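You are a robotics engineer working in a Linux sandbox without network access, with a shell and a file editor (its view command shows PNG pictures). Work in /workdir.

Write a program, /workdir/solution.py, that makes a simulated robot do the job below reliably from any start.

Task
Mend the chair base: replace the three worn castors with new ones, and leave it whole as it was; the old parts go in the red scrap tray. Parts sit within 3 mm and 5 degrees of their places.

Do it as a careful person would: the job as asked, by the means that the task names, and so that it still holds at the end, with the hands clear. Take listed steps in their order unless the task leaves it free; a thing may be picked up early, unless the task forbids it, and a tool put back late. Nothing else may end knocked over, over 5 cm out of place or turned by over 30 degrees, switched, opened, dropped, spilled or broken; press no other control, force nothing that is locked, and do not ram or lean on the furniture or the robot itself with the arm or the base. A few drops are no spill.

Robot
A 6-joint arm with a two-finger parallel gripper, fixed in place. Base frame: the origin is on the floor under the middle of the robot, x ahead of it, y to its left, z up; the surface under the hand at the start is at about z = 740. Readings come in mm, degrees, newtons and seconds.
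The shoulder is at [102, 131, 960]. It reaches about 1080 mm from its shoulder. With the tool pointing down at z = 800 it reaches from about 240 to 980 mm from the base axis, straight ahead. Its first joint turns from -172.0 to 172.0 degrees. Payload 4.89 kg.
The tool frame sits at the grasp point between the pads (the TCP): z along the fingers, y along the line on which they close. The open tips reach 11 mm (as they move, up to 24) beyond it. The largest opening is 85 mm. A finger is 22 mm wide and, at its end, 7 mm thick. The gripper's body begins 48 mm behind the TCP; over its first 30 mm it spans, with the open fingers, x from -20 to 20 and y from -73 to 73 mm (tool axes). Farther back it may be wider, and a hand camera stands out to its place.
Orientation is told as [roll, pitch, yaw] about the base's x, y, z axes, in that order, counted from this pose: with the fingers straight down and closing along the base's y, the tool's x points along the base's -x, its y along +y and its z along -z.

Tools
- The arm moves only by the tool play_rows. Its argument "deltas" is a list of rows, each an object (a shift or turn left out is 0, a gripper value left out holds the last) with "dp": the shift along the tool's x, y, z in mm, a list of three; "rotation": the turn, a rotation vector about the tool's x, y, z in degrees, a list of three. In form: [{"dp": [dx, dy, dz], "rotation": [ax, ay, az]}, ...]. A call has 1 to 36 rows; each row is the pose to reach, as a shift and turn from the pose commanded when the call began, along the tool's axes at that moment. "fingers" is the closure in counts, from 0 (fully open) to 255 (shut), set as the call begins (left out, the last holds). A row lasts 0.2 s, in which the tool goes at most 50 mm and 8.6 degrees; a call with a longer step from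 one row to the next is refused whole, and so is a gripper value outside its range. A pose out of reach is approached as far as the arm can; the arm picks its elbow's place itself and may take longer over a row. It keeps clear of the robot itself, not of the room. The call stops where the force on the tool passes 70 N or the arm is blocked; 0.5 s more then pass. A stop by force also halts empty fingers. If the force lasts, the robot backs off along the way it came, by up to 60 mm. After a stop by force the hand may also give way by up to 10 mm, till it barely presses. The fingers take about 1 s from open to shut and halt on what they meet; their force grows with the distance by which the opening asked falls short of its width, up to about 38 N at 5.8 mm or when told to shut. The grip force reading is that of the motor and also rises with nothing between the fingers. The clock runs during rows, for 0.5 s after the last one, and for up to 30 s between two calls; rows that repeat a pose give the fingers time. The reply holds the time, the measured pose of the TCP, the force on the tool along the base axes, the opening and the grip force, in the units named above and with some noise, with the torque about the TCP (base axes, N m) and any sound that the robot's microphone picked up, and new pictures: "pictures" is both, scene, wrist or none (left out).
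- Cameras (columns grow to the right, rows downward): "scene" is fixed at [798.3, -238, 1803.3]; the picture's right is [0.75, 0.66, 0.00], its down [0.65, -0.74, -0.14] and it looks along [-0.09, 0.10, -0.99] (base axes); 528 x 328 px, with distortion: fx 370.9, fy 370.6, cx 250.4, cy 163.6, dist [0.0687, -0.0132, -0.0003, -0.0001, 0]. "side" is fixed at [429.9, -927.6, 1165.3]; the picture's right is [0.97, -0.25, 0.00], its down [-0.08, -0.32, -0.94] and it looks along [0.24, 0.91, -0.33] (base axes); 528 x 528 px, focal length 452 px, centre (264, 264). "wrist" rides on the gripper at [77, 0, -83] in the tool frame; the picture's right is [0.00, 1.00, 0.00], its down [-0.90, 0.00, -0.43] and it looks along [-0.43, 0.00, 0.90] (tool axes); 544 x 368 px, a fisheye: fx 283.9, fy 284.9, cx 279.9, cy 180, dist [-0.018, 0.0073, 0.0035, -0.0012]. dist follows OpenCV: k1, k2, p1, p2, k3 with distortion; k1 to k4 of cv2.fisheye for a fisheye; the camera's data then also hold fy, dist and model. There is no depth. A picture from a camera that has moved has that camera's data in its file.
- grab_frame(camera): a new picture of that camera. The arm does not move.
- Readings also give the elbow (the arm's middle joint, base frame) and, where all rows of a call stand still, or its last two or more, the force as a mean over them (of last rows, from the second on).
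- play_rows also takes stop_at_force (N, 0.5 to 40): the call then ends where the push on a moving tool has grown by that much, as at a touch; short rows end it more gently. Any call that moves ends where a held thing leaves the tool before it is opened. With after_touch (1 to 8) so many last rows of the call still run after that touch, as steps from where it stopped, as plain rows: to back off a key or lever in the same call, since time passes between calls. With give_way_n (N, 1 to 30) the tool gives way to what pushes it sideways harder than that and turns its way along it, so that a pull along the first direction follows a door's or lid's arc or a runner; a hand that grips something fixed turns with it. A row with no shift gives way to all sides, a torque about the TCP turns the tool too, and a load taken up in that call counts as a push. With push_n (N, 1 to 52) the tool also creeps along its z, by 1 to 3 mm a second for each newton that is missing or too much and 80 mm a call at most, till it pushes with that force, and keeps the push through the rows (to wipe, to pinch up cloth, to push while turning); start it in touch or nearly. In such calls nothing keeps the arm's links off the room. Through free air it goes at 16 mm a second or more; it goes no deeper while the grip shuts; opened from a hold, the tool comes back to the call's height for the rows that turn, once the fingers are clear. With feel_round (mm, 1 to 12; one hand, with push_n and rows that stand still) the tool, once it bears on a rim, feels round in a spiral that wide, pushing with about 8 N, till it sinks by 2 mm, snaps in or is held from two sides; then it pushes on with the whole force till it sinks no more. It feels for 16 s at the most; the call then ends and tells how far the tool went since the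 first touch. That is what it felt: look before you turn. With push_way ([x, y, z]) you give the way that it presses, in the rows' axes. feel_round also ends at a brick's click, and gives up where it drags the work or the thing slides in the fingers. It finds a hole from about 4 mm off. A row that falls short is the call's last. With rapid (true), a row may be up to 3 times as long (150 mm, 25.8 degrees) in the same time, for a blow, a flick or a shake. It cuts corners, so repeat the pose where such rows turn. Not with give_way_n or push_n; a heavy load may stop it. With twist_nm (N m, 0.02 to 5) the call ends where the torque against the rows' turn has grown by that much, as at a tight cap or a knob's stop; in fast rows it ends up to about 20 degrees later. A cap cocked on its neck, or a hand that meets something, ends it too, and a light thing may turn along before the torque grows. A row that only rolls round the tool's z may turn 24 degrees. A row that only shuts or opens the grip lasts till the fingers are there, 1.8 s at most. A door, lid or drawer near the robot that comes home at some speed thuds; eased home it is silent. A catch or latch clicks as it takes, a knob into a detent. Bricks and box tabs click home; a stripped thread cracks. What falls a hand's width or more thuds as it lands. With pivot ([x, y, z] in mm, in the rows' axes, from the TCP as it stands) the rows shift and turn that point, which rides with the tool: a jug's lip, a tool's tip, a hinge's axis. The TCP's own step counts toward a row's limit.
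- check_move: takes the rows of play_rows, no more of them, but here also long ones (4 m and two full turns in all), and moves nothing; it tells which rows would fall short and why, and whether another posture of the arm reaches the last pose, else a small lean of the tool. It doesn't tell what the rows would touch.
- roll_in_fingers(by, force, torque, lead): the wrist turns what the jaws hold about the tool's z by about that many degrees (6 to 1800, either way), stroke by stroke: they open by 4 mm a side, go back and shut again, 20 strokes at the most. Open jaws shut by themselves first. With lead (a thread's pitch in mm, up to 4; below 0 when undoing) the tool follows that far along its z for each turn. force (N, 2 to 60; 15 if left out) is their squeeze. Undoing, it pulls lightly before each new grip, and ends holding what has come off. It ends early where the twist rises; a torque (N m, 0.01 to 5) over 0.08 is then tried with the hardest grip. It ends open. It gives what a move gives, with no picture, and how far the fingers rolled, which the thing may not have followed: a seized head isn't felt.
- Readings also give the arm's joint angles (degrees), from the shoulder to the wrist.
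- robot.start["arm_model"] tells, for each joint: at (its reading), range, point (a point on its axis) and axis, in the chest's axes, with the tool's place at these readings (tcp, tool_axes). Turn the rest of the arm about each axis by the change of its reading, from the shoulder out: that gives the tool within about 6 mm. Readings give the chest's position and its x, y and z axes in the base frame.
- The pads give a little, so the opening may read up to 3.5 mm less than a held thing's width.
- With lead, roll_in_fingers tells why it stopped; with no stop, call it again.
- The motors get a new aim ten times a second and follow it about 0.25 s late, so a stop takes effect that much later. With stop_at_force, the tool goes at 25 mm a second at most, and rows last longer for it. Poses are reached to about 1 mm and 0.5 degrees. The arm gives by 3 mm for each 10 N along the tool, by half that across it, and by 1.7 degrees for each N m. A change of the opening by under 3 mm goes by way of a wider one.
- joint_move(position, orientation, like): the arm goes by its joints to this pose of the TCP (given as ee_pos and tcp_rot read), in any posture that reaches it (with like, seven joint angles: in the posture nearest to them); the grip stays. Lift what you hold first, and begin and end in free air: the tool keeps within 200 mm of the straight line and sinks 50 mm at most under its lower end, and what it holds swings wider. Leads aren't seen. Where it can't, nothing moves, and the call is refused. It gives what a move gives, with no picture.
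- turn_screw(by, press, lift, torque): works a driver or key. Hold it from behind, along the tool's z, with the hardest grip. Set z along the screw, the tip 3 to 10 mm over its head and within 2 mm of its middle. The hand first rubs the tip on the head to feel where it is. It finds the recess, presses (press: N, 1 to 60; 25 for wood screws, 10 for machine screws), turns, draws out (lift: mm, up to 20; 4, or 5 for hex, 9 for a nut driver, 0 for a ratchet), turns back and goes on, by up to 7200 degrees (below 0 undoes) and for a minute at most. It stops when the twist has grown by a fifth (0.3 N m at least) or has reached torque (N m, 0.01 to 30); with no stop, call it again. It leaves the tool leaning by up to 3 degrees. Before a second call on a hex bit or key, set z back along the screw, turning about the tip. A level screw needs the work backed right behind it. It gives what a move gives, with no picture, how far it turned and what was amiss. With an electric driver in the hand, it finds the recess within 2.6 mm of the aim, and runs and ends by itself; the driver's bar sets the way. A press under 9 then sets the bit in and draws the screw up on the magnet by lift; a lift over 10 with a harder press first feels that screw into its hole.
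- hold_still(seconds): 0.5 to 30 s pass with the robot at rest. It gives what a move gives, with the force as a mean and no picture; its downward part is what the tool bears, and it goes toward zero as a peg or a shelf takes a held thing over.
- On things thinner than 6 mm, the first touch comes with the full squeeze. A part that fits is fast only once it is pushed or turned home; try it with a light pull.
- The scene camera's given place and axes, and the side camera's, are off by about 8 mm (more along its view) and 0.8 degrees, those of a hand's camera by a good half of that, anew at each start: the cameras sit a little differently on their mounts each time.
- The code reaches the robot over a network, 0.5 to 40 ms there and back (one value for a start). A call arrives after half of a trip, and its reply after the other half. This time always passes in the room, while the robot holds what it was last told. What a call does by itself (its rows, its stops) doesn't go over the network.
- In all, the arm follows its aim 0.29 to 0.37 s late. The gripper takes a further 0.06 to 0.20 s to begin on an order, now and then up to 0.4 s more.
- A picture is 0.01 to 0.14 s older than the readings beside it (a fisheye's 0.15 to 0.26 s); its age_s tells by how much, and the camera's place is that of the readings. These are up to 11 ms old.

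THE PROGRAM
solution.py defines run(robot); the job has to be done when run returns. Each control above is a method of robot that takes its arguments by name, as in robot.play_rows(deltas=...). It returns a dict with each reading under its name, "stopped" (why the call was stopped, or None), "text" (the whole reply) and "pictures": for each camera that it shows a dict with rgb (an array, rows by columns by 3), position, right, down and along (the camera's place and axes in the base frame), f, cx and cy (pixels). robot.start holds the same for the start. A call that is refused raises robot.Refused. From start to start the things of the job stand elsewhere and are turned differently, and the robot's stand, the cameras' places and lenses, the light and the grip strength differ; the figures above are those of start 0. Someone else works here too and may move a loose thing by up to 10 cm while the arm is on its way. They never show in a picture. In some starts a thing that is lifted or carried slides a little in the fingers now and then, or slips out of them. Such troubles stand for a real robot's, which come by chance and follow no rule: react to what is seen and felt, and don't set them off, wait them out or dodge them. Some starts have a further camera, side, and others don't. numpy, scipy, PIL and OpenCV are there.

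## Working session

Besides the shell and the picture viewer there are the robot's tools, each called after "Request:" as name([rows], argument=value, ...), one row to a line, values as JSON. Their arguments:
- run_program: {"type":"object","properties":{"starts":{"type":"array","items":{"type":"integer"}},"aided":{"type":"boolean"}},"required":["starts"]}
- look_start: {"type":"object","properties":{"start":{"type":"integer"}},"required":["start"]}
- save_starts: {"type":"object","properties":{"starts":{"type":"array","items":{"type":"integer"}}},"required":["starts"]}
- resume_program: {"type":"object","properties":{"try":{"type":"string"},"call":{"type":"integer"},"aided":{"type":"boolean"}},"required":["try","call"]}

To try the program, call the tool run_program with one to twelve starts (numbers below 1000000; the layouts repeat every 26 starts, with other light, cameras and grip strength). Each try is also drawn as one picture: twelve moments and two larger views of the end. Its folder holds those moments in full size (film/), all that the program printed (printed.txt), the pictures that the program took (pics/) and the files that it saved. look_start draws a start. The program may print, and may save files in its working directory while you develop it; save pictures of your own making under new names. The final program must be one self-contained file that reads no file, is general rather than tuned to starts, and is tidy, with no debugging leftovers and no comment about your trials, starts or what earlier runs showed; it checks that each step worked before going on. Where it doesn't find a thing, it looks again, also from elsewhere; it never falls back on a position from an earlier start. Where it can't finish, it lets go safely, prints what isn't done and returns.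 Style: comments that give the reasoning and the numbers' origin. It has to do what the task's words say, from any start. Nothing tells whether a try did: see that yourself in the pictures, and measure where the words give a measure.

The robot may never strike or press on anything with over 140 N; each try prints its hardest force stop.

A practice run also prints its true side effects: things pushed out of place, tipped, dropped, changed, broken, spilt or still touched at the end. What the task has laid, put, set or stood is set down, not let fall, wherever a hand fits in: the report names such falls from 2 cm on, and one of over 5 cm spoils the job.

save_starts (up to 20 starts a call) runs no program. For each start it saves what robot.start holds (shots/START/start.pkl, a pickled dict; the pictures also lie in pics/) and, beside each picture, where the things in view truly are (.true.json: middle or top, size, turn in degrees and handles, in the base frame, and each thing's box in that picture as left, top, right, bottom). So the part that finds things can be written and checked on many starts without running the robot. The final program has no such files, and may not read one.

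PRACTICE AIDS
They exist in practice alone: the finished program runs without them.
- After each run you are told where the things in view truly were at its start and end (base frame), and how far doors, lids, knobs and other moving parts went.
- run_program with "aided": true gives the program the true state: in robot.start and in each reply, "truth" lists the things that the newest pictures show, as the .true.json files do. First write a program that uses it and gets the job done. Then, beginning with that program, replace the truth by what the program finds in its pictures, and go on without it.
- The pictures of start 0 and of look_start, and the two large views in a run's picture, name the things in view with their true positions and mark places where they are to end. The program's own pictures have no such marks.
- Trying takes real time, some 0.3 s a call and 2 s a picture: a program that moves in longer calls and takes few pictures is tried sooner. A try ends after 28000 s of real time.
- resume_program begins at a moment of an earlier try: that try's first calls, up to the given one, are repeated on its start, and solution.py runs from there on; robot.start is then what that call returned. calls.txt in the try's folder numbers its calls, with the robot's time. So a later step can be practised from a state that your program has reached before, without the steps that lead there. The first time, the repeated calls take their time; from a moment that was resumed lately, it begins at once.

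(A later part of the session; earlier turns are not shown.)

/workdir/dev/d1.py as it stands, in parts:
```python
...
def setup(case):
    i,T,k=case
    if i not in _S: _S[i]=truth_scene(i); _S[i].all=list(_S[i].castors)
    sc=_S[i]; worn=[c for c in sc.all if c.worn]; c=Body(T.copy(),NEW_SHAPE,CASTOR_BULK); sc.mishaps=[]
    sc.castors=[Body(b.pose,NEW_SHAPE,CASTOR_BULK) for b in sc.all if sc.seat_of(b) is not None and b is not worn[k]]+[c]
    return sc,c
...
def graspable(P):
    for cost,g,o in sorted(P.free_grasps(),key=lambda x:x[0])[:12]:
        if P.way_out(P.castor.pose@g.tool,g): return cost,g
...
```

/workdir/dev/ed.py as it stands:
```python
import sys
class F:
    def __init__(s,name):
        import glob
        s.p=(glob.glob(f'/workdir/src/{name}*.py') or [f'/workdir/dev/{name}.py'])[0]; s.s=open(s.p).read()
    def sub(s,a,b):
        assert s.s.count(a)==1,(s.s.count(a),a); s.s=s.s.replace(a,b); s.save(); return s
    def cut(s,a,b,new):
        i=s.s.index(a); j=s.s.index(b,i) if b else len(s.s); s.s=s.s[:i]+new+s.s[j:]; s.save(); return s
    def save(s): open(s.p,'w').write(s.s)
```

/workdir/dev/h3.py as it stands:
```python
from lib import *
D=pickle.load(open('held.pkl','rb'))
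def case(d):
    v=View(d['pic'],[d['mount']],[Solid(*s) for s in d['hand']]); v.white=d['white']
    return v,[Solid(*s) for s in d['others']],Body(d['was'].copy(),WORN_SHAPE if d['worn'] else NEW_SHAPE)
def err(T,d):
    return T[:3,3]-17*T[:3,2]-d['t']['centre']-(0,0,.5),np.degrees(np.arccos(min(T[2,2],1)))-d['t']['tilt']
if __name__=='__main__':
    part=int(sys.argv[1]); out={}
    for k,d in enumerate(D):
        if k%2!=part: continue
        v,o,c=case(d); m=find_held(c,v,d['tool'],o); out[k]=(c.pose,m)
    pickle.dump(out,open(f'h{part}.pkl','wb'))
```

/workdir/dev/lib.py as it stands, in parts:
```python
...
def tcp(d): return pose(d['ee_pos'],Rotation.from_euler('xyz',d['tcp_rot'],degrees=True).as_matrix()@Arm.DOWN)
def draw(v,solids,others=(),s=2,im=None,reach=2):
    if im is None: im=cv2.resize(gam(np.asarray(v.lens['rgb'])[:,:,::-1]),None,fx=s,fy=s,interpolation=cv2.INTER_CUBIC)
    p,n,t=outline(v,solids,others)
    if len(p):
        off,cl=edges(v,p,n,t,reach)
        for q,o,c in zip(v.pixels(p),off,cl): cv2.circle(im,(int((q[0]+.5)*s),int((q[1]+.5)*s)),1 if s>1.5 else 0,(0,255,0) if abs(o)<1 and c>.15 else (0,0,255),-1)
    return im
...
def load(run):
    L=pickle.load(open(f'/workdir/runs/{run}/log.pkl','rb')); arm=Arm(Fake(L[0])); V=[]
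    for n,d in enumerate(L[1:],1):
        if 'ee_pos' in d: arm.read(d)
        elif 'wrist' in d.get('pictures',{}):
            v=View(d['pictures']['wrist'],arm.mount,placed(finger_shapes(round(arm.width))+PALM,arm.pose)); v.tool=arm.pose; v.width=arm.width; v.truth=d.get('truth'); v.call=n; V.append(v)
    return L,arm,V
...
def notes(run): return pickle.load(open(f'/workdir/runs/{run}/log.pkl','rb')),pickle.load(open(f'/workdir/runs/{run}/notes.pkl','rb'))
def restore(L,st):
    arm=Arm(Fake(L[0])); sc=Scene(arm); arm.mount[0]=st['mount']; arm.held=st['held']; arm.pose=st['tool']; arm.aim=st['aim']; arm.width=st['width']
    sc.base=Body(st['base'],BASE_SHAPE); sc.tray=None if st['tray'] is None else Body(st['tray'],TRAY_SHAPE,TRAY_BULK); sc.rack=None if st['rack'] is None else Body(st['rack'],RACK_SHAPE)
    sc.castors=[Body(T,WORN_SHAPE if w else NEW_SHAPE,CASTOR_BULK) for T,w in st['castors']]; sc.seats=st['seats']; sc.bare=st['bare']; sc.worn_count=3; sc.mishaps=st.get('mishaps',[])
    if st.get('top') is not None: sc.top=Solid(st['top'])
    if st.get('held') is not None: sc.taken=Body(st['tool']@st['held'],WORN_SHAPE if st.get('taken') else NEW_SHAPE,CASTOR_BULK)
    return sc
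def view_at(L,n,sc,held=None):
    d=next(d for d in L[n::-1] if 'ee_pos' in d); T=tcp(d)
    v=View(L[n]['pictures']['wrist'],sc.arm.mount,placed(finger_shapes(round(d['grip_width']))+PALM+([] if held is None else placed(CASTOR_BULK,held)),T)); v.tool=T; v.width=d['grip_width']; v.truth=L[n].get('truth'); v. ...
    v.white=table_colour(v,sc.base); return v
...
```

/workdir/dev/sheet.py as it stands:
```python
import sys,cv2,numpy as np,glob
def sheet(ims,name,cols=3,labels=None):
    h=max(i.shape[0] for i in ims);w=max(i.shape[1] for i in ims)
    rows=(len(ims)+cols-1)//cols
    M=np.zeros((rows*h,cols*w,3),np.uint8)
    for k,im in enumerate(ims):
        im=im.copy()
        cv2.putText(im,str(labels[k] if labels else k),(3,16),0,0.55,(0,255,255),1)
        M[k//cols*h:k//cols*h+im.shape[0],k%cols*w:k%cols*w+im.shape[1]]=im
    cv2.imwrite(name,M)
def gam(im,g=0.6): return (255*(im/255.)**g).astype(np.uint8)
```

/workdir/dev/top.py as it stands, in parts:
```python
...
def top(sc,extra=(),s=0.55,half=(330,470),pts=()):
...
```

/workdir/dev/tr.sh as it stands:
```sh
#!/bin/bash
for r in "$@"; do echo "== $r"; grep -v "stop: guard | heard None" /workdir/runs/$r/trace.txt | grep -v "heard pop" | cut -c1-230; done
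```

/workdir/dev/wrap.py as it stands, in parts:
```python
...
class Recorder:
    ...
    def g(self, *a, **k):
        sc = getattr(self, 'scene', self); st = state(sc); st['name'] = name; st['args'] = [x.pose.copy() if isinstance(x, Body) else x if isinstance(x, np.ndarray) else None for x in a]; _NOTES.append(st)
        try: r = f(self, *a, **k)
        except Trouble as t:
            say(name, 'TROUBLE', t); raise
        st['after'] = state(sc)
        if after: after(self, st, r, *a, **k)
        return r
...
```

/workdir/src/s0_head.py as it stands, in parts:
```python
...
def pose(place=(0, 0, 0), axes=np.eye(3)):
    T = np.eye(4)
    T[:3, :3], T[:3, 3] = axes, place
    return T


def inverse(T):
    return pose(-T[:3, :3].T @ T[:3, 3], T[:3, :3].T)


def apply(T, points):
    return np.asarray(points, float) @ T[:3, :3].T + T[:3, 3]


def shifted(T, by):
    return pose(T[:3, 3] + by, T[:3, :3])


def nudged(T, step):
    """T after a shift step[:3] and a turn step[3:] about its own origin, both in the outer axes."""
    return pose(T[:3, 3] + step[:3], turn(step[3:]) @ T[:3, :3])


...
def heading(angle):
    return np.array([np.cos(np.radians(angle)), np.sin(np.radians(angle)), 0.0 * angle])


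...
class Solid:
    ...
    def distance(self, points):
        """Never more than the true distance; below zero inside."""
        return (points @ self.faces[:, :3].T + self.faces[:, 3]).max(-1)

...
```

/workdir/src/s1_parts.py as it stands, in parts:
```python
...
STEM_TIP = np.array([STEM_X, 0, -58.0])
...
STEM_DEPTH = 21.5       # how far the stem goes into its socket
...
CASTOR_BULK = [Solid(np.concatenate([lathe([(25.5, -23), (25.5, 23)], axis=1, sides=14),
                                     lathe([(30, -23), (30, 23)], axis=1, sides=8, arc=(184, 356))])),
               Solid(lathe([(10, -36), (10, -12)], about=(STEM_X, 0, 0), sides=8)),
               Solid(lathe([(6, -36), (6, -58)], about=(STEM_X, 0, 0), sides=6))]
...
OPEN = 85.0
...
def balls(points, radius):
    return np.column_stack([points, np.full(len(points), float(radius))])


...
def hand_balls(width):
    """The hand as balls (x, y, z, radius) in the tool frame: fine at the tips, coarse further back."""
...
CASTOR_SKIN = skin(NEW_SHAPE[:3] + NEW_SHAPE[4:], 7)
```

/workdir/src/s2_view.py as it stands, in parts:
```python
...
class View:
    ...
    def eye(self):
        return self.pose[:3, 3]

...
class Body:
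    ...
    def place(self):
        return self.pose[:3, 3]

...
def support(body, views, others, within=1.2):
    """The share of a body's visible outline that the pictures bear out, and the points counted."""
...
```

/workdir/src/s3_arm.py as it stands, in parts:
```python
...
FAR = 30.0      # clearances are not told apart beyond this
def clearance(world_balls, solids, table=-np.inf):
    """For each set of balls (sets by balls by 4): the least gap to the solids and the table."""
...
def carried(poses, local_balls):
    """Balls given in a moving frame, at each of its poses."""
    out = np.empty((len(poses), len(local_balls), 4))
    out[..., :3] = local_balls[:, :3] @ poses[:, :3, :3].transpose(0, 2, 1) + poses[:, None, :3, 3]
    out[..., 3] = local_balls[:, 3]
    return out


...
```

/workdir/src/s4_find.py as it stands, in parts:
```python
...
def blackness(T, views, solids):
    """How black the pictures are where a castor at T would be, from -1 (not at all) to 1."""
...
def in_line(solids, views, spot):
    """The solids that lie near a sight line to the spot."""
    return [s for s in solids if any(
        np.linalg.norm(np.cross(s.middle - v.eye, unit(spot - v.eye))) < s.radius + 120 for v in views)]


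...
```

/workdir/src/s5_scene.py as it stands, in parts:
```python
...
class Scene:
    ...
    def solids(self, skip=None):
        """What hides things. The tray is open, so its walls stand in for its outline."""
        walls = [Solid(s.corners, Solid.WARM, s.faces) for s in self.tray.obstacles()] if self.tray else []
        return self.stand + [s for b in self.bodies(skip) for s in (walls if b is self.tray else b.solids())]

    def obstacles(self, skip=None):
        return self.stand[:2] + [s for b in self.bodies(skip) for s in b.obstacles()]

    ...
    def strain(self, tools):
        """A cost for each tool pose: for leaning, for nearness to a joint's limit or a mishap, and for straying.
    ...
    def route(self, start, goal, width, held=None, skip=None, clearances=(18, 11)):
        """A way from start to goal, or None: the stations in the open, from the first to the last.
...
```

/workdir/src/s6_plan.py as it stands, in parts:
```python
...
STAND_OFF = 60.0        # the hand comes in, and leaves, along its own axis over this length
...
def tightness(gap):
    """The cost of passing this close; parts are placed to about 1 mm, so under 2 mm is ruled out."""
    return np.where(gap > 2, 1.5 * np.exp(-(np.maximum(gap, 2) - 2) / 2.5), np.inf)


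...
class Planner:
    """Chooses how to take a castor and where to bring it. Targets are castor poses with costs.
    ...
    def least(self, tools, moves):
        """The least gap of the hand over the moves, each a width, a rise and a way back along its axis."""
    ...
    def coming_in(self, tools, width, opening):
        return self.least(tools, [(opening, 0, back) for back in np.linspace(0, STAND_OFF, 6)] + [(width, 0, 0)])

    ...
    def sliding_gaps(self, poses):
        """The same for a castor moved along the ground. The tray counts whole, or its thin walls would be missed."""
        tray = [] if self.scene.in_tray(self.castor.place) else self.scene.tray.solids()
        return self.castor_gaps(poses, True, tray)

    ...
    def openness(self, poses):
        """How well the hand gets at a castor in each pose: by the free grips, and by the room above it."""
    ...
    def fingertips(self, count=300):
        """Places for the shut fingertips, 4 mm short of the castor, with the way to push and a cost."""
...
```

View /workdir/dev/a.png

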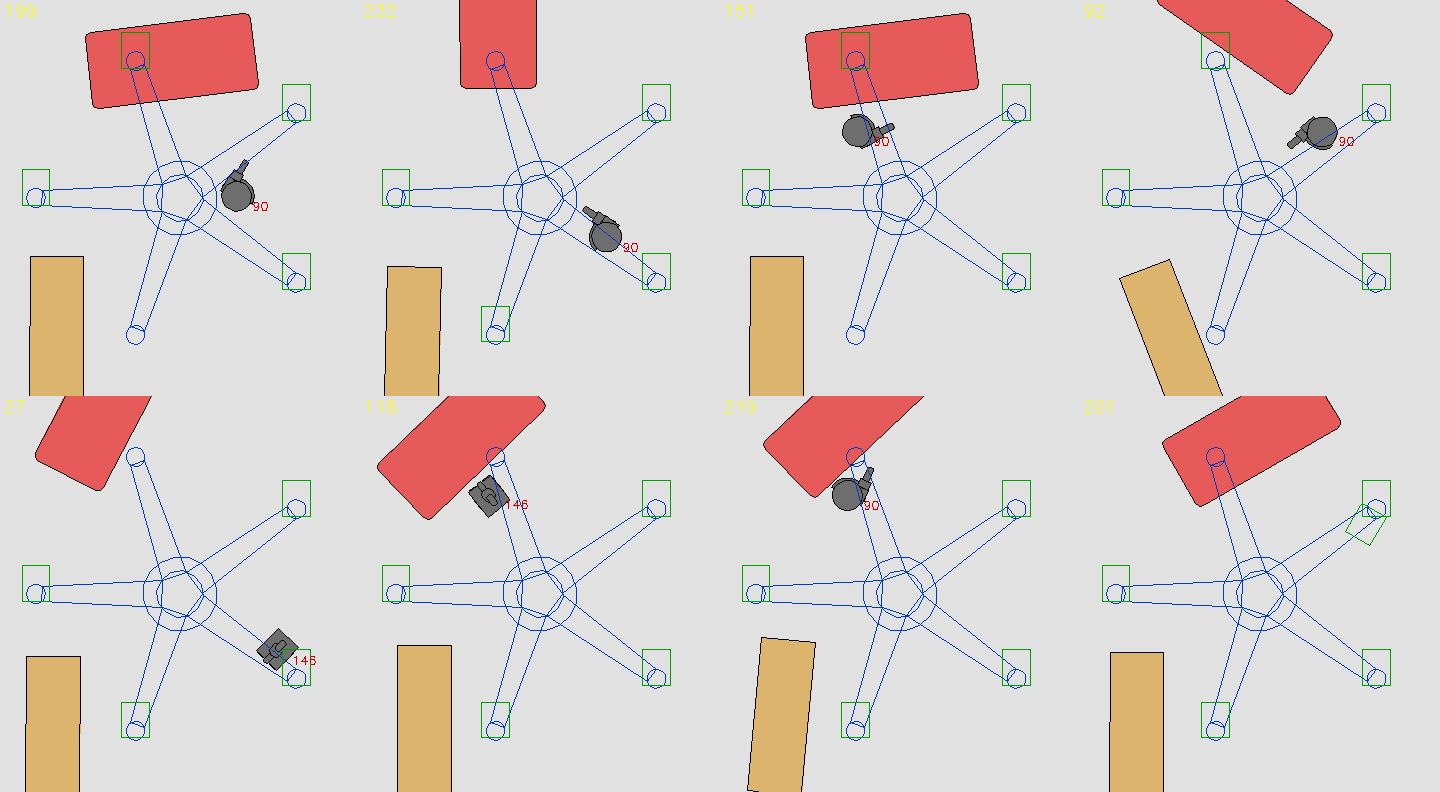

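```bash
cd /workdir/dev; python3 - <<'E'
from ed import F
f=F('s6')
f.cut("PADS = balls(","class Planner:","")
f.cut("    def fingertips(self",None,'''    def nips(self, tools):
        """The poses centred on what lies between their pads, each with an opening, a cost and the hand's gap.

        The cost is for pads that would close on a slope, or on two spots that are not opposite.
        """
        castor, rows = self.castor, np.arange(len(tools))
        x, y, z, _ = np.moveaxis(carried(np.linalg.inv(tools) @ castor.pose, balls(CASTOR_SKIN, 0)), -1, 0)
        # The middle of a pad, and all that a finger passes on its way in.
        on, by = (abs(x) < 8) & (z < 15) & (z > -12), (abs(x) < 14) & (z < 26)
        a, b = np.where(on, y, -99).argmax(1), np.where(on, y, 99).argmin(1)
        high, low = np.where(by, y, -99).max(1), np.where(by, y, 99).min(1)
        width, slope = y[rows, a] - y[rows, b], np.maximum(high - y[rows, a], y[rows, b] - low)
        skew = np.hypot(x[rows, a] - x[rows, b], z[rows, a] - z[rows, b]) / np.maximum(width, 1)
        tools = tools.copy()
        tools[:, :3, 3] += tools[:, :3, 1] * (high + low)[:, None] / 2
        openings = 4 * np.ceil((high - low + 6) / 4)
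        costs = np.where(on.any(1) & (width > 9) & (openings < OPEN), (slope / 3) ** 2 + skew, np.inf)
        costs[costs < 3] += self.scene.strain(tools)[costs < 3]
        gaps = np.full(len(tools), -FAR)
        for opening in np.unique(openings[costs < 4]):
            some = (costs < 4) & (openings == opening)
            past = clearance(carried(inverse(castor.pose) @ tools[some], hand_balls(opening)), CASTOR_BULK)
            gaps[some] = np.minimum(self.coming_in(tools[some], max(opening - 16, 8), opening), 2 * past + 1)
        return tools, openings, costs, gaps

    def pinches(self):
        """Ways to nip the castor anyhow, good enough to drag it: 200 random ones, each improved by trial."""
        def merits(found):
            return 0.5 * np.minimum(found[3], 5) - found[2]

        roll, lean, side, back = self.scene.chance.uniform(0, (360, 1, 360, 14), (8000, 4)).T
        tools = np.tile(np.eye(4), (len(roll), 1, 1))
        tools[:, :3, :3] = Rotation.from_euler('zyz', np.c_[roll, 180 - 72 * lean ** 0.5, side], True).as_matrix()
        tools[:, :3, 3] = apply(self.castor.pose, self.scene.chance.choice(CASTOR_SKIN, len(tools)))
        tools[:, :3, 3] -= back[:, None] * tools[:, :3, 2]
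        found = self.nips(tools)
        found = [values[np.argsort(-merits(found))[:200]] for values in found]
        for spread in np.linspace(4, 1, 30):
            steps = self.scene.chance.normal(0, spread, (len(found[0]), 6)) * (1, 1, 1, 2, 2, 2)
            tried = self.nips(np.array([nudged(T, step) for T, step in zip(found[0], steps)]))
            better = merits(tried) > merits(found)
            for values, new in zip(found, tried):
                values[better] = new[better]
        return [values[found[3] > 2] for values in found[:3]]

    def drag(self):
        """The pinch and straight pull that get the castor furthest into the open; None if nothing helps."""
        castor, scene = self.castor, self.scene
        tools, openings, costs = self.pinches()
        touching = self.sliding_gaps(castor.pose[None])[0] - 2
        # It stays 50 mm from the table's rim, or as far as it is now.
        rim = max(scene.top.distance(castor.place) + 1, -50)
        options = []
        for angle in range(0, 360, 15):
            gaps = np.full(len(tools), FAR)
            for far in range(8, 129, 8):
                move = pose(far * heading(angle))
                after = move @ castor.pose
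                for opening in np.unique(openings[gaps > 2]):
                    some = (gaps > 2) & (openings == opening)
                    gaps[some] = np.minimum(gaps[some], self.least(move @ tools[some], [(opening, 0, 0)]))
                if ((gaps <= 2).all() or self.sliding_gaps(after[None])[0] < min(touching + 0.05 * far, 0)
                        or scene.top.distance(after[:3, 3]) > rim):
                    break
                total = costs + tightness(gaps) + far / 100
                options.append((total.min(), total.argmin(), move))
        if not options:
            return None
        costs, chosen, moves = map(np.array, zip(*options))
        gains = self.openness(moves @ castor.pose) - self.openness(castor.pose[None])
        for k in np.argsort(costs - gains)[:40]:
            tool, opening = tools[chosen[k]], openings[chosen[k]]
            if (gains[k] > 0.2 and self.coming_in(moves[[k]] @ tool, opening, opening)[0] > 2
                    and scene.route(scene.arm.aim, tool @ pose(-STAND_OFF * Z), opening)):
                return Drag(tool, opening, moves[k, :3, 3])
        return None
''')
f.sub("STAND_OFF = 60.0 ","Drag = collections.namedtuple('Drag', 'tool opening pull')\nSTAND_OFF = 60.0 ")
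f=F('s5')
f.sub("        self.mishaps = []       # tool poses at which something went wrong\n","        self.mishaps = []       # tool poses at which something went wrong\n        self.chance = np.random.default_rng(0)\n")
f.sub("np.random.default_rng(0).uniform((-70","self.chance.uniform((-70")
f.sub("""        tip = apply(castor.pose, STEM_TIP)
        return next((s for s in self.seats if np.linalg.norm(apply(s, STEM_TIP) - tip) < STEM_DEPTH), None)""",
"""        tip, upright = apply(castor.pose, STEM_TIP), castor.pose[2, 2] > 0.7
        return next((s for s in self.seats if upright and np.linalg.norm(apply(s, STEM_TIP) - tip) < STEM_DEPTH), None)""")
E
cat > d3.py <<'E'
from d1 import *
if __name__=='__main__':
    C=pickle.load(open('drops.pkl','rb')); R={**pickle.load(open('d0.pkl','rb')),**pickle.load(open('d1.pkl','rb'))}
    ks=list(map(int,sys.argv[2:])) or sorted([k for k in R if not R[k][0]],key=lambda k:R[k][1])
    for n,k in enumerate(ks):
        if n%2!=int(sys.argv[1]): continue
        line='%3d %s'%(k,R[k][1])
        sc,c=setup(C[k]); t0=time.time(); res='LOOP'
        for step in range(3):
            s=Planner(sc,c).drag()
            if s is None: res='STUCK'; break
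            P=Planner(sc,c); _,o,co,ga=P.nips(s.tool[None]); line+=' | o%d c%.1f gap %.1f lean %.0f pull %.0f'%(s.opening,co[0],ga[0],lean(s.tool),np.linalg.norm(s.pull))
            c.pose=shifted(c.pose,s.pull); g=graspable(Planner(sc,c))
            if g: res='ok%.1f'%g[0]; break
        print(line,res,'%2.0fs'%(time.time()-t0),flush=True)
E
export OMP_NUM_THREADS=1 OPENBLAS_NUM_THREADS=1; (timeout 560 python3 d3.py 0 >l0 & timeout 560 python3 d3.py 1 >l1; wait); cat l0 l1 | sort -k2,3
```

```text
199 r 95 off-leg -34 far  19 tilt  90 | o64 c0.3 gap 2.7 lean 12 pull 80 ok0.7 10s
105 r105 off-leg  30 far  72 tilt  90 | o64 c0.2 gap 2.9 lean 8 pull 48 ok0.7 13s
 55 r107 off-leg  26 far   7 tilt  90 | o60 c0.1 gap 4.7 lean 5 pull 64 ok0.7  9s
211 r107 off-leg  30 far   4 tilt  90 | o64 c0.4 gap 3.4 lean 20 pull 88 ok0.7  7s
 29 r108 off-leg -33 far  52 tilt  42 | o56 c0.2 gap 5.5 lean 11 pull 48 ok0.0 10s
 99 r108 off-leg  22 far 150 tilt  90 | o64 c0.1 gap 5.2 lean 18 pull 32 ok1.5  9s
167 r115 off-leg   8 far 171 tilt  90 | o20 c0.2 gap 5.0 lean 9 pull 80 ok0.7 10s
  0 r121 off-leg -21 far  32 tilt 146 | o20 c0.1 gap 7.1 lean 2 pull 40 ok0.5 15s
119 r126 off-leg -26 far 127 tilt  71 | o64 c0.3 gap 5.0 lean 30 pull 48 ok0.2 13s
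 80 r128 off-leg  -4 far  24 tilt  90 | o60 c1.0 gap 5.8 lean 54 pull 112 ok0.7  6s
232 r129 off-leg   6 far  16 tilt  90 | o68 c0.6 gap 3.0 lean 16 pull 8 | o80 c3.6 gap 3.7 lean 16 pull 96 ok0.7 10s
151 r131 off-leg  15 far 140 tilt  90 STUCK  5s
181 r131 off-leg -13 far 104 tilt  90 | o64 c0.1 gap 6.4 lean 13 pull 32 ok1.1 10s
123 r137 off-leg   5 far  86 tilt  90 | o64 c0.8 gap 2.7 lean 30 pull 112 ok0.7  9s
185 r139 off-leg  12 far  83 tilt  90 | o64 c0.3 gap 2.9 lean 29 pull 80 ok0.7 10s
215 r140 off-leg   9 far  20 tilt  90 | o60 c0.2 gap 5.7 lean 27 pull 96 ok0.7  9s
156 r141 off-leg   7 far  50 tilt  90 | o64 c0.3 gap 2.0 lean 27 pull 112 ok0.7  8s
112 r142 off-leg -22 far 173 tilt  71 | o64 c0.0 gap 5.1 lean 1 pull 48 ok0.1 11s
229 r147 off-leg  25 far   4 tilt  42 | o76 c0.0 gap 6.3 lean 12 pull 64 ok0.0 19s
 28 r149 off-leg   3 far 160 tilt  90 | o68 c0.0 gap 2.6 lean 8 pull 48 | o60 c1.0 gap 3.1 lean 50 pull 104 ok0.8 17s
182 r150 off-leg  24 far 135 tilt  71 | o56 c0.4 gap 6.8 lean 9 pull 48 ok0.1 15s
 92 r151 off-leg  11 far  64 tilt  90 | o64 c0.4 gap 4.2 lean 29 pull 32 ok1.0  8s
129 r163 off-leg   1 far 162 tilt  90 | o84 c0.5 gap 3.8 lean 42 pull 128 ok0.8 10s
221 r167 off-leg  -3 far  36 tilt  71 | o20 c0.3 gap 6.2 lean 18 pull 112 ok0.1 12s
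120 r170 off-leg  -1 far 164 tilt  71 | o20 c0.2 gap 8.6 lean 5 pull 80 ok0.1 15s
111 r174 off-leg   6 far  86 tilt  42 STUCK 11s
209 r177 off-leg -10 far 101 tilt 117 | o64 c0.2 gap 2.2 lean 15 pull 48 ok1.7  9s
198 r179 off-leg   3 far  42 tilt  42 | o64 c1.1 gap 3.2 lean 45 pull 80 ok0.7  9s
191 r180 off-leg   1 far  28 tilt  90 | o20 c0.3 gap 3.4 lean 16 pull 88 ok0.7  9s
224 r183 off-leg  -4 far 176 tilt 117 | o20 c0.1 gap 3.6 lean 8 pull 72 ok0.2 13s
222 r184 off-leg -17 far 170 tilt 117 | o56 c0.3 gap 5.8 lean 27 pull 72 ok0.7 16s
214 r185 off-leg   5 far 165 tilt  90 | o64 c0.3 gap 6.6 lean 33 pull 56 ok0.8 11s
 27 r186 off-leg   6 far  13 tilt 146 | o60 c0.9 gap 5.3 lean 26 pull 72 ok1.3  6s
118 r186 off-leg  10 far 141 tilt 146 | o80 c0.7 gap 2.2 lean 34 pull 32 ok1.7  9s
130 r186 off-leg   8 far  47 tilt  42 | o64 c0.1 gap 5.3 lean 16 pull 96 ok0.0 11s
219 r186 off-leg  10 far 121 tilt  90 | o64 c0.6 gap 2.2 lean 51 pull 48 ok1.1  6s
239 r191 off-leg   6 far 131 tilt 146 | o76 c0.9 gap 3.1 lean 45 pull 64 ok1.3 10s
 46 r192 off-leg  -7 far  97 tilt 117 | o64 c1.0 gap 5.9 lean 42 pull 128 ok0.1 12s
114 r192 off-leg  -2 far  22 tilt 117 | o16 c0.6 gap 2.0 lean 29 pull 128 ok0.1  9s
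 90 r195 off-leg  -4 far  17 tilt  71 | o56 c0.4 gap 5.7 lean 46 pull 104 ok0.1 14s
 48 r204 off-leg  -2 far  42 tilt  71 | o84 c2.5 gap 3.2 lean 21 pull 88 ok0.1  9s
  8 r206 off-leg   0 far 170 tilt 117 | o64 c0.4 gap 4.5 lean 36 pull 96 ok1.2 10s
207 r207 off-leg  -1 far 115 tilt  42 | o64 c0.5 gap 2.7 lean 37 pull 32 ok1.7  8s
 33 r208 off-leg  -0 far  47 tilt  42 | o64 c0.4 gap 3.5 lean 36 pull 104 ok0.1  7s
201 r209 off-leg  -3 far  39 tilt 117 | o64 c1.8 gap 5.2 lean 36 pull 56 ok1.9  6s
```

```bash
cd /workdir/dev; cat > g1.py <<'E'
# what was nearest when a guarded move stopped
from lib import *
run=sys.argv[1]; L,N=notes(run)
for n in map(int,sys.argv[2:]):
    st=[s for s in N if s['call']<n][-1]; sc=restore(L,st.get('after') if st.get('after') and st['after']['call']<n else st); d=L[n]; T=tcp(d)
    print(n,st['name'],'at',T[:3,3],'F',d['ft_force'],'M',d['wrist_torque'],'w',d['grip_width'],'F tool',np.array(d['ft_force'])@T[:3,:3])
    B=carried(T[None],hand_balls(round(d['grip_width'])))[0]; hb=hand_balls(round(d['grip_width']))
    for name,so in [('base',sc.base.obstacles()),('tray',sc.tray.obstacles()),('rack',sc.rack.obstacles())]+[('castor %s'%c.place.round(),c.obstacles()) for c in sc.castors]:
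        g=np.min([s.distance(B[:,:3])-B[:,3] for s in so],0)
        if g.min()<8: print('   ',name,'gap %.1f'%g.min(),'at tool',hb[g.argmin()],'world',B[g.argmin(),:3]-sc.base.place)
    print('    table gap %.1f'%((B[:,2]-B[:,3]).min()-sc.table))
E
python3 g1.py 015_start6 185 236 211 212 213; cat > c1.py <<'E'
from lib import *
run=sys.argv[1]; L,N=notes(run); ims=[]; lab=[]
for st in N:
    if st['name']=='confirm' and 'after' not in st:
        sc=restore(L,st); n=st['call']+1; v=view_at(L,n,sc); c=min(sc.castors,key=lambda c:np.linalg.norm(c.place-st['args'][0][:3,3])); so=in_line(sc.solids(c),[v],c.place)
        print(n,support(c,[v],so),support(c,[v],so,2.5),blackness(c.pose,[v],so)); ims.append(draw(v,c.solids(),so,s=1.3)); lab.append(n)
sheet(ims,'a.png',2,lab)
E
python3 c1.py 015_start10
```

```text
185 confirm at [ 480.6 -100.1  835.6] F [0.6, 1.4, 0.5] M [0.0, 0.02, 0.0] w 74.4 F tool [1.54 0.35 0.25]
    table gap 76.3
236 confirm at [ 481.  -111.5  827.6] F [0.4, -0.8, 0.1] M [0.04, 0.01, 0.0] w 73.9 F tool [-0.43  0.56 -0.56]
    table gap 68.1
211 confirm at [488.8 -78.3 807.1] F [-0.7, -1.0, -1.4] M [-0.03, 0.0, 0.07] w 54.0 F tool [1.29 0.74 1.11]
    castor [490. -73. 763.] gap 0.2 at tool [ 3.67 27.   20.41  0.  ] world [-192.55  -42.84   46.26]
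    table gap 44.4
212 confirm at [488.1 -75.2 792.3] F [0.4, 0.1, 0.6] M [-0.02, 0.0, -0.02] w 54.0 F tool [-0.24 -0.41 -0.55]
    base gap 7.7 at tool [-19.5  -30.12 -19.71   1.5 ] world [-136.87  -26.02   76.71]
    castor [490. -73. 763.] gap -0.6 at tool [ 3.67 27.   20.41  0.  ] world [-193.29  -39.53   31.53]
    table gap 29.6
213 let_go at [488.3 -75.4 792.4] F [-0.1, 0.8, 0.5] M [-0.02, 0.0, 0.02] w 62.0 F tool [-0.9   0.08 -0.28]
    table gap 31.6
159 (np.float64(0.32606035241800524), 142) (np.float64(0.599711636347045), 142) 0.70696086
177 (np.float64(0.31957016143731304), 142) (np.float64(0.5859654666801032), 142) 0.712613
315 (np.float64(0.39693678175532027), 91) (np.float64(0.6430470382980872), 91) 0.547013
332 (np.float64(0.34493078863485055), 97) (np.float64(0.6111725486699328), 97) 0.5541474
```

View /workdir/dev/a.png

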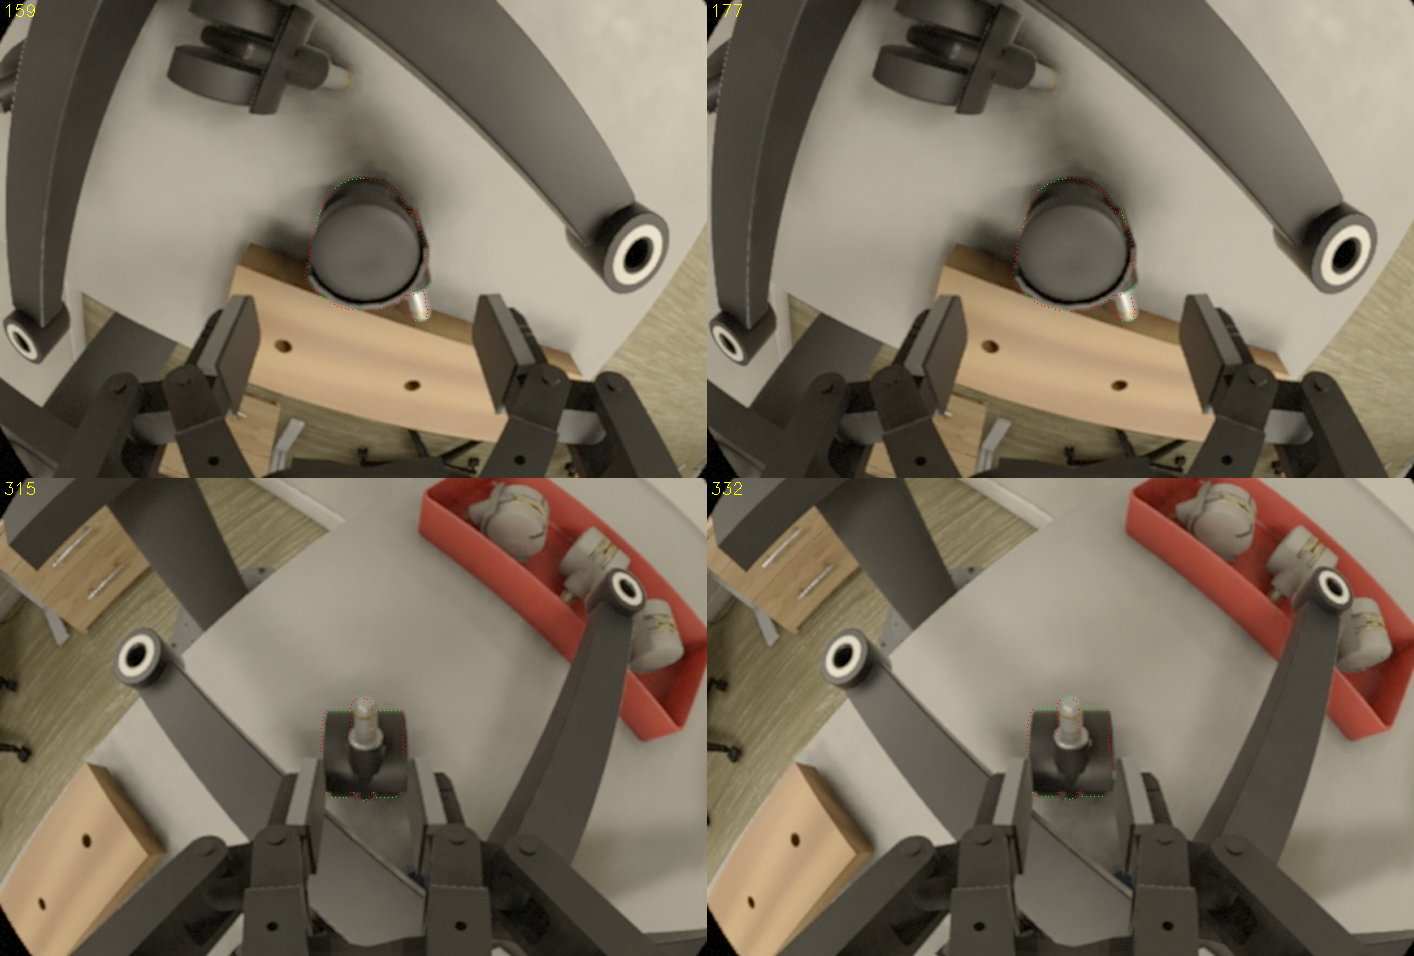

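```bash
cd /workdir/dev; python3 g1.py 015_start6 183 234; grep -n "stop: guard" ../runs/015_start6/trace.txt | sed -n '8,20p' | cut -c1-150; python3 - <<'E'
from lib import *
L,N=notes('015_start6')
for n in (182,183,209,210,211,212,233,234):
    d=L[n]; print(n,d['asked'][0],{k:(v if k!='deltas' else len(v)) for k,v in d['asked'][1].items()},d.get('ee_pos'),d.get('ft_force'),d.get('grip_width'),(d.get('stopped') or '')[:30])
E
```

```text
183 confirm at [483.6 -72.7 784.6] F [0.6, 0.0, 1.4] M [-0.02, 0.03, 0.04] w 74.4 F tool [ 0.75  0.57 -1.2 ]
    table gap 25.3
234 confirm at [487.7 -72.8 784.9] F [0.4, -0.2, 1.1] M [-0.01, 0.06, 0.01] w 74.5 F tool [ 0.67  0.41 -0.89]
    table gap 25.3
83:[234 955s]    stop: guard | heard None at [487.7, -72.8, 784.9] F [0.4, -0.2, 1.1] w 74.5
96:[274 1090s]    stop: guard | heard None at [713.5, -211.8, 791.3] F [-0.2, 0.4, -0.6] w 54.1
182 grab_frame {'camera': 'wrist'} None None None 
183 play_rows {'deltas': 16, 'stop_at_force': 5} [483.6, -72.7, 784.6] [0.6, 0.0, 1.4] 74.4 stopped in row 16: the force o
209 play_rows {'deltas': 6} [487.9, -75.5, 791.1] [-0.2, 0.4, 0.4] 74.4 
210 play_rows {'deltas': 5, 'fingers': 255} [487.9, -75.6, 791.4] [0.3, -0.8, 0.4] 54.0 
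211 play_rows {'deltas': 15, 'stop_at_force': 10} [488.8, -78.3, 807.1] [-0.7, -1.0, -1.4] 54.0 stopped in row 7: the force on
212 play_rows {'deltas': 7, 'stop_at_force': 10} [488.1, -75.2, 792.3] [0.4, 0.1, 0.6] 54.0 
233 grab_frame {'camera': 'wrist'} None None None 
234 play_rows {'deltas': 16, 'stop_at_force': 5} [487.7, -72.8, 784.9] [0.4, -0.2, 1.1] 74.5 stopped in row 16: the force o
```

```bash
cd /workdir/dev; cat > c2.py <<'E'
from lib import *
run=sys.argv[1]; L,N=notes(run); ims=[]; lab=[]
for n in map(int,sys.argv[2:]):
    st=[s for s in N if s['call']<n][-1]; sc=restore(L,st.get('after') or st); v=view_at(L,n,sc); im=None
    for c in sc.castors:
        im=draw(v,c.solids(),sc.solids(c),s=1.3,im=im)
    ims.append(im); lab.append(n)
sheet(ims,'a.png',2,lab)
E
python3 c2.py 015_start6 182 233 205 261; python3 - <<'E'
from lib import *
L,N=notes('015_start6')
for n in (182,233):
  st=[s for s in N if s['call']<n][-1]; sc=restore(L,st['after']); T=tcp(L[n+1]); c=min(sc.castors,key=lambda c:np.linalg.norm(c.place-T[:3,3]))
  print(inverse(T)@c.pose); print([ (t['centre'],t['yaw'],t['size']) for t in L[n]['truth'] if t['name']=='castor' and t['centre'][2]<800]); print(L[n+1]['text'][:600])
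E
```

```text
[[-0.75 -0.49  0.43 -8.92]
 [ 0.5   0.    0.87  3.1 ]
 [-0.43  0.87  0.24 19.1 ]
 [ 0.    0.    0.    1.  ]]
[([471.0, -77.0, 763.0], 109.0, [59.0, 46.0, 83.0])]
t: 503.2
ee_pos: [483.6, -72.7, 784.6]
tcp_rot: [-1.2, 28.2, -100.1]
ft_force: [0.6, 0.0, 1.4]
wrist_torque: [-0.02, 0.03, 0.04]
grip_width: 74.4
grasp_force: 0.0
joint angles: [-41.8, 18.2, 0.0, 131.1, 132.5, 67.0, 54.5]
elbow: [162.3, -84.0, 1365.0]
joints allow a turn about the tool's z of: [120.0, -230.0]
chest position: [0.0, 0.0, 959.9]
chest axes: [[1.0, 0.0, 0.0], [0.0, 1.0, 0.0], [0.0, 0.0, 1.0]]
stopped in row 16: the force on the tool changed by as much as was asked; the commanded pose now lies on the row's line, as far along as the tool got
[[ -0.61  -0.71   0.36 -14.18]
 [  0.5    0.01   0.87   3.15]
 [ -0.62   0.71   0.35  15.53]
 [  0.     0.     0.     1.  ]]
[([475.0, -77.0, 763.0], 104.0, [59.0, 46.0, 83.0])]
t: 636.8
ee_pos: [487.7, -72.8, 784.9]
tcp_rot: [-1.9, 42.9, -103.5]
ft_force: [0.4, -0.2, 1.1]
wrist_torque: [-0.01, 0.06, 0.01]
grip_width: 74.5
grasp_force: 0.8
joint angles: [-47.5, 22.5, 0.0, 128.2, 121.5, 56.9, 46.4]
elbow: [177.7, -112.6, 1352.1]
joints allow a turn about the tool's z of: [120.0, -220.0]
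chest position: [0.0, 0.0, 959.9]
chest axes: [[1.0, 0.0, 0.0], [0.0, 1.0, 0.0], [0.0, 0.0, 1.0]]
stopped in row 16: the force on the tool changed by as much as was asked; the commanded pose now lies on the row's line, as far along as the tool got
```

View /workdir/dev/a.png

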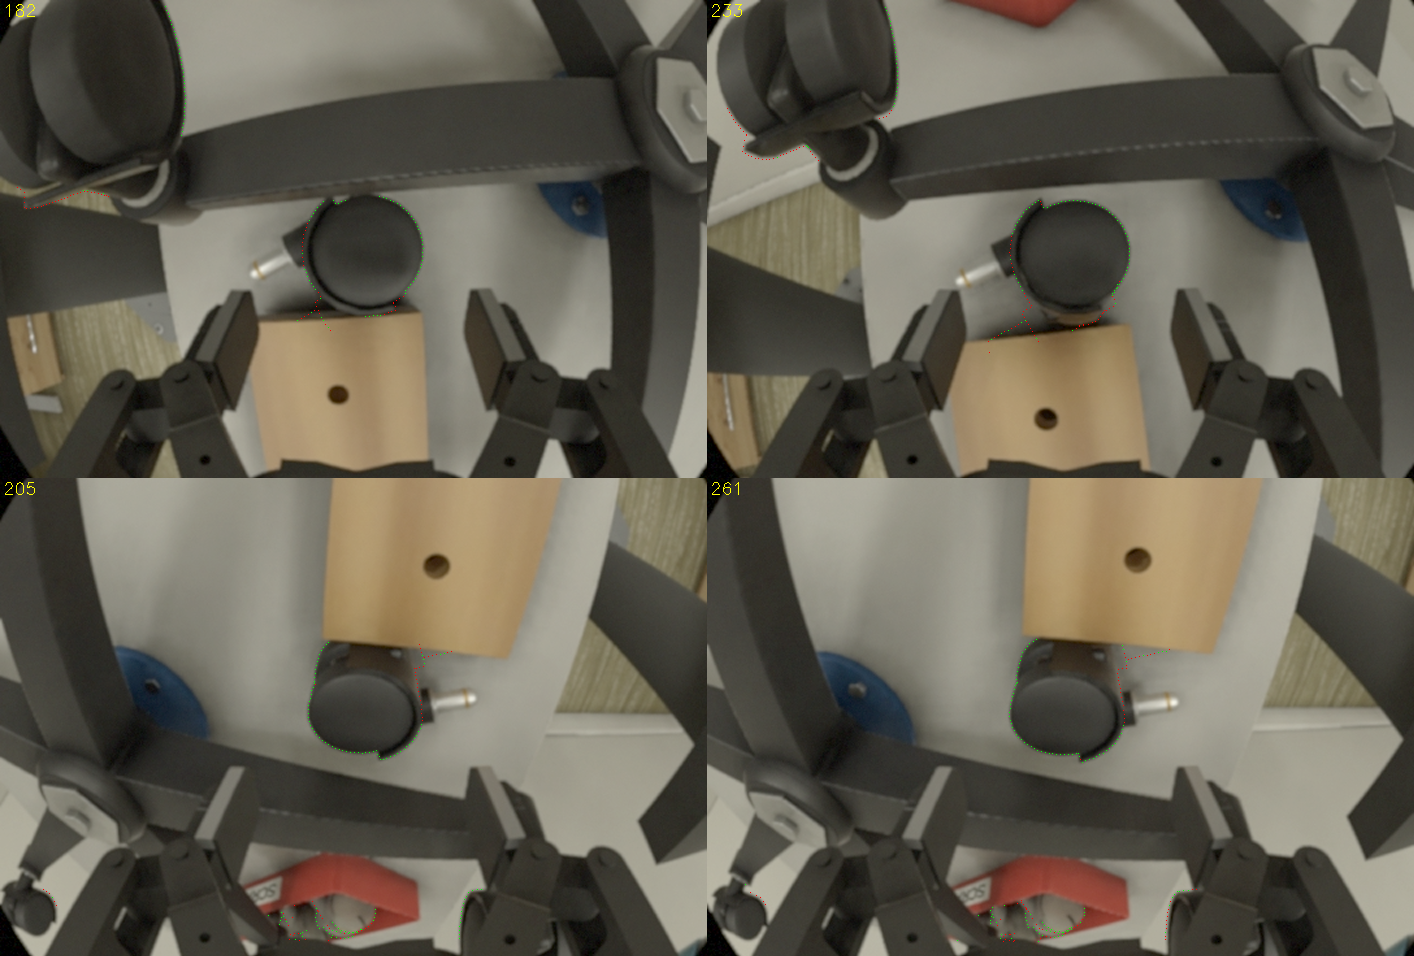

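```bash
cd /workdir/dev; python3 - <<'E'
from h3 import *
for k,d in enumerate(D):
    e,a=err(d['was'],d)
    if np.linalg.norm(e)>3.5 or abs(a)>4 or not 44<d['width']<48: print(k,d['run'],d['n'],'W' if d['worn'] else 'N','w%.0f'%d['width'],'prior off',e.round(0),'%.0f'%a)
E
```

```text
2 014_start2 81 W w46 prior off [ 0.  9. 13.] 1
5 014_start2 167 N w46 prior off [ 0.  2. 10.] 9
23 014_start8 61 W w46 prior off [ 0. -0.  5.] 4
26 014_start8 142 N w11 prior off [-1.  1. -2.] -1
27 014_start8 162 N w46 prior off [-0. -7.  4.] -5
28 014_start8 240 N w11 prior off [ 2. -0.  1.] -1
34 015_start1 223 N w59 prior off [-1. -1. 20.] -1
35 015_start1 245 N w57 prior off [-0. -2. -1.] 1
40 015_start10 208 N w55 prior off [-3.  2. -0.] 0
41 015_start10 228 N w60 prior off [-1. -1. -1.] -1
42 015_start10 248 N w58 prior off [ 7.  0. -0.] -19
43 015_start10 251 N w58 prior off [-0. -3. -0.] 5
44 015_start10 271 N w59 prior off [-1. -0. -1.] -1
45 015_start10 358 N w11 prior off [-0.  0. -4.] -1
52 015_start11 184 N w11 prior off [ 0.  1. -2.] -3
57 015_start12 111 N w46 prior off [ 0. -4.  4.] -7
59 015_start12 158 N w46 prior off [-0.  3.  9.] -5
60 015_start12 177 N w46 prior off [-0. -4.  3.] -8
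61 015_start12 199 N w46 prior off [-1. -1.  4.] -3
62 015_start12 219 N w46 prior off [-1. -3.  7.] -8
63 015_start12 239 N w46 prior off [-1. -8.  5.] -22
64 015_start12 295 N w58 prior off [-2.  4.  3.] 9
65 015_start12 314 N w59 prior off [-0. -0. -1.] -0
66 015_start12 344 N w10 prior off [ 1. -1.  0.] 1
67 015_start12 366 N w46 prior off [ 0. -5.  2.] -2
72 015_start4 152 N w46 prior off [-0. -2.  3.] -9
80 015_start6 270 N w54 prior off [-0. -0. -1.] 0
81 015_start6 291 N w59 prior off [ 0.  0. -1.] 0
88 015_start7 188 N w54 prior off [-1. -1.  0.] 0
94 015_start9 200 N w11 prior off [2. 0. 0.] -3
97 015_start9 265 N w54 prior off [-0. -0. -1.] 0
99 015_start9 324 N w59 prior off [ 1.  0. -1.] -1
100 015_start9 345 N w59 prior off [ 1. -1. -1.] 0
```

```bash
cd /workdir; dev/tr.sh 015_start12 | grep -v "stock\|seated \[\|  worn \[" | sed -n '20,62p' | cut -c1-215
```

```text
[94 476s] plan [ 723.4 -290.2  773.7] c0.3 g0.0 w46/66 lean 1>40 out1 tilt>0
[94 480s] plan [ 526.  -332.3  797.4] c0.7 g0.1 w46/66 lean 0>10 out3 tilt>0
[94 488s] plan [ 429.7 -305.8  762.7] c4.8 g0.7 w60/80 lean 30>30 out1 tilt>90
[98 508s] measured 2 [ 735.1 -289.1  762.6] yaw 2.7 tilt 41.9 lean 0.4 | true d=[-0.9 -0.1  0.6] yaw 3.0 tilt 42
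[98 509s] plan [ 723.7 -289.8  775.3] c0.3 g0.0 w46/66 lean 2>40 out1 tilt>0
[103 522s] confirmed [ 735.  -289.1  762.6] yaw 3.7 tilt 41.9 lean -0.2 | true d=[-1.  -0.1  0.6] yaw 3.0 tilt 42
[108 534s] taken new c0.3 g0.0 w 46.0 lean 2
[111 550s] in hand: shift [ 1.3 -0.   4.6] turn [ 0.2 -5.3  0.2] tip [-2.   0.1  9.2] merit 0.58 [ 629.1 -293.6  908.2] yaw -89.7 tilt 5.6 lean -0.0 | true d=[ 0.1 -0.6  0.2] yaw -89.0 tilt 7
[115 566s]    stop: guard | heard snap at [630.6, -296.1, 883.9] F [1.2, 2.2, 0.5] w 46.0
[119 571s] stays True [-0.7 -1.1 -6.6]
[121 577s] let go [ 630.4 -295.   861.9] yaw -89.3 tilt 0.5 lean 0.1
[121 579s] plan [ 526.  -332.3  797.4] c0.7 g0.1 w46/66 lean 0>10 out3 tilt>0
[121 587s] plan [ 429.7 -305.8  762.7] c4.9 g0.7 w60/80 lean 30>30 out1 tilt>90
[126 608s] measured 2 [ 523.2 -332.6  781.1] yaw 19.4 tilt 8.9 lean 0.4 | true d=[-0.8 -0.6  0.1] yaw -161.0 tilt 8
[126 610s] plan [ 525.7 -331.9  797.9] c0.7 g0.1 w46/66 lean 1>10 out3 tilt>0
[129 615s] confirmed [ 523.2 -332.7  780.9] yaw 19.6 tilt 8.4 lean 0.6 | true d=[-0.8 -0.7 -0.1] yaw -161.0 tilt 8
[134 630s] taken new c0.7 g0.1 w 46.1 lean 2
[137 644s] in hand: shift [-1.  -0.7  2. ] turn [-0.   4.8  0.1] tip [ 4.1 -0.7  2.4] merit 0.71 [464.  -67.1 910.6] yaw -90.1 tilt 4.5 lean 0.2 | true d=[0.  1.9 0.6] yaw 90.0 tilt 2
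[143 687s]    FEEL ['mean force: [-0.25, 1.07, 7.05]', 'the tool went since the first touch: [4.4, -3.4, 0.0]']
[143 687s] insert TROUBLE a move was refused: 45 is not a number from 0.5 to 40
[143 687s] deliver TROUBLE a move was refused: 45 is not a number from 0.5 to 40
[156 744s]     new [ 432.5 -288.6  763.5] yaw 169.5 tilt 90.3 lean -89.4
[156 744s] plan [ 744.6 -243.6 1025.8] c0.8 g0.1 w46/None lean 17>15 out1 tilt>0
[158 769s] in hand: shift [-1.3 -0.1  6.1] turn [ -0.  -13.5  -0.1] tip [-15.3  -0.1   3.9] merit 0.55 [627.9 153.2 907.4] yaw -89.7 tilt 13.4 lean -0.3 | true d=[-0.1 -3.8  4.4] yaw 90.0 tilt 5
[164 814s]    FEEL ['mean force: [-0.12, -0.08, 7.15]', 'the tool went since the first touch: [2.8, 5.3, 0.1]']
[164 814s] insert TROUBLE a move was refused: 45 is not a number from 0.5 to 40
[164 814s] deliver TROUBLE a move was refused: 45 is not a number from 0.5 to 40
[175 862s]     new [ 432.1 -288.9  763.1] yaw 170.0 tilt 90.5 lean -89.0
[175 862s] plan [ 748.3 -245.4 1019.8] c1.4 g0.1 w46/None lean 18>1 out1 tilt>0
[177 882s] in hand: shift [ 1.5 -0.2  3.1] turn [ 0.1  3.9 -0.1] tip [ 5.6 -0.3  4.1] merit 0.68 [464.3 -65.7 908.7] yaw -89.7 tilt 3.9 lean -0.2 | true d=[-0.7 -1.7  0.7] yaw 90.0 tilt 8
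[183 925s]    FEEL ['mean force: [-0.14, 0.49, 7.07]', 'the tool went since the first touch: [-2.8, 5.1, -0.8]']
[183 926s] insert TROUBLE a move was refused: 45 is not a number from 0.5 to 40
[183 926s] deliver TROUBLE a move was refused: 45 is not a number from 0.5 to 40
[196 977s]     new [ 432.2 -288.6  763.5] yaw 169.8 tilt 90.1 lean -89.5
[196 977s] plan [ 747.2 -245.7 1015.2] c1.4 g0.1 w46/None lean 17>5 out1 tilt>0
[199 1001s] in hand: shift [-1. -0. -1.] turn [ 0.  -5.3 -0. ] tip [-6.5 -0.  -2.4] merit 0.65 [630.4 158.5 915. ] yaw -89.9 tilt 5.2 lean -0.1 | true d=[-0.6 -3.5  6. ] yaw 90.0 tilt 3
[205 1047s]    FEEL ['mean force: [-0.2, -0.04, 7.24]', 'the tool went since the first touch: [2.4, 5.3, 0.1]']
[205 1048s] insert TROUBLE a move was refused: 45 is not a number from 0.5 to 40
[205 1048s] deliver TROUBLE a move was refused: 45 is not a number from 0.5 to 40
[217 1095s]     new [ 432.3 -288.5  763.8] yaw 169.7 tilt 90.4 lean -89.1
[217 1097s] plan [ 745.7 -246.4 1019.2] c2.1 g0.1 w46/None lean 17>0 out1 tilt>0
[219 1112s] in hand: shift [0.9 0.  7.5] turn [  0.1 -17.7  -0.1] tip [-15.9  -0.   -0.7] merit 0.61 [462.4 -72.7 906.3] yaw -89.8 tilt 17.7 lean -0.3 | true d=[-0.6 -7.7  1.3] yaw 90.0 tilt 8
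[226 1144s]    FEEL ['mean force: [-0.28, -0.09, 7.29]', 'the tool went since the first touch: [-0.9, 6.8, -6.4]', 'stopped in row 5: it sank and bears again, or is held from two sides; the commanded pose is now the
```

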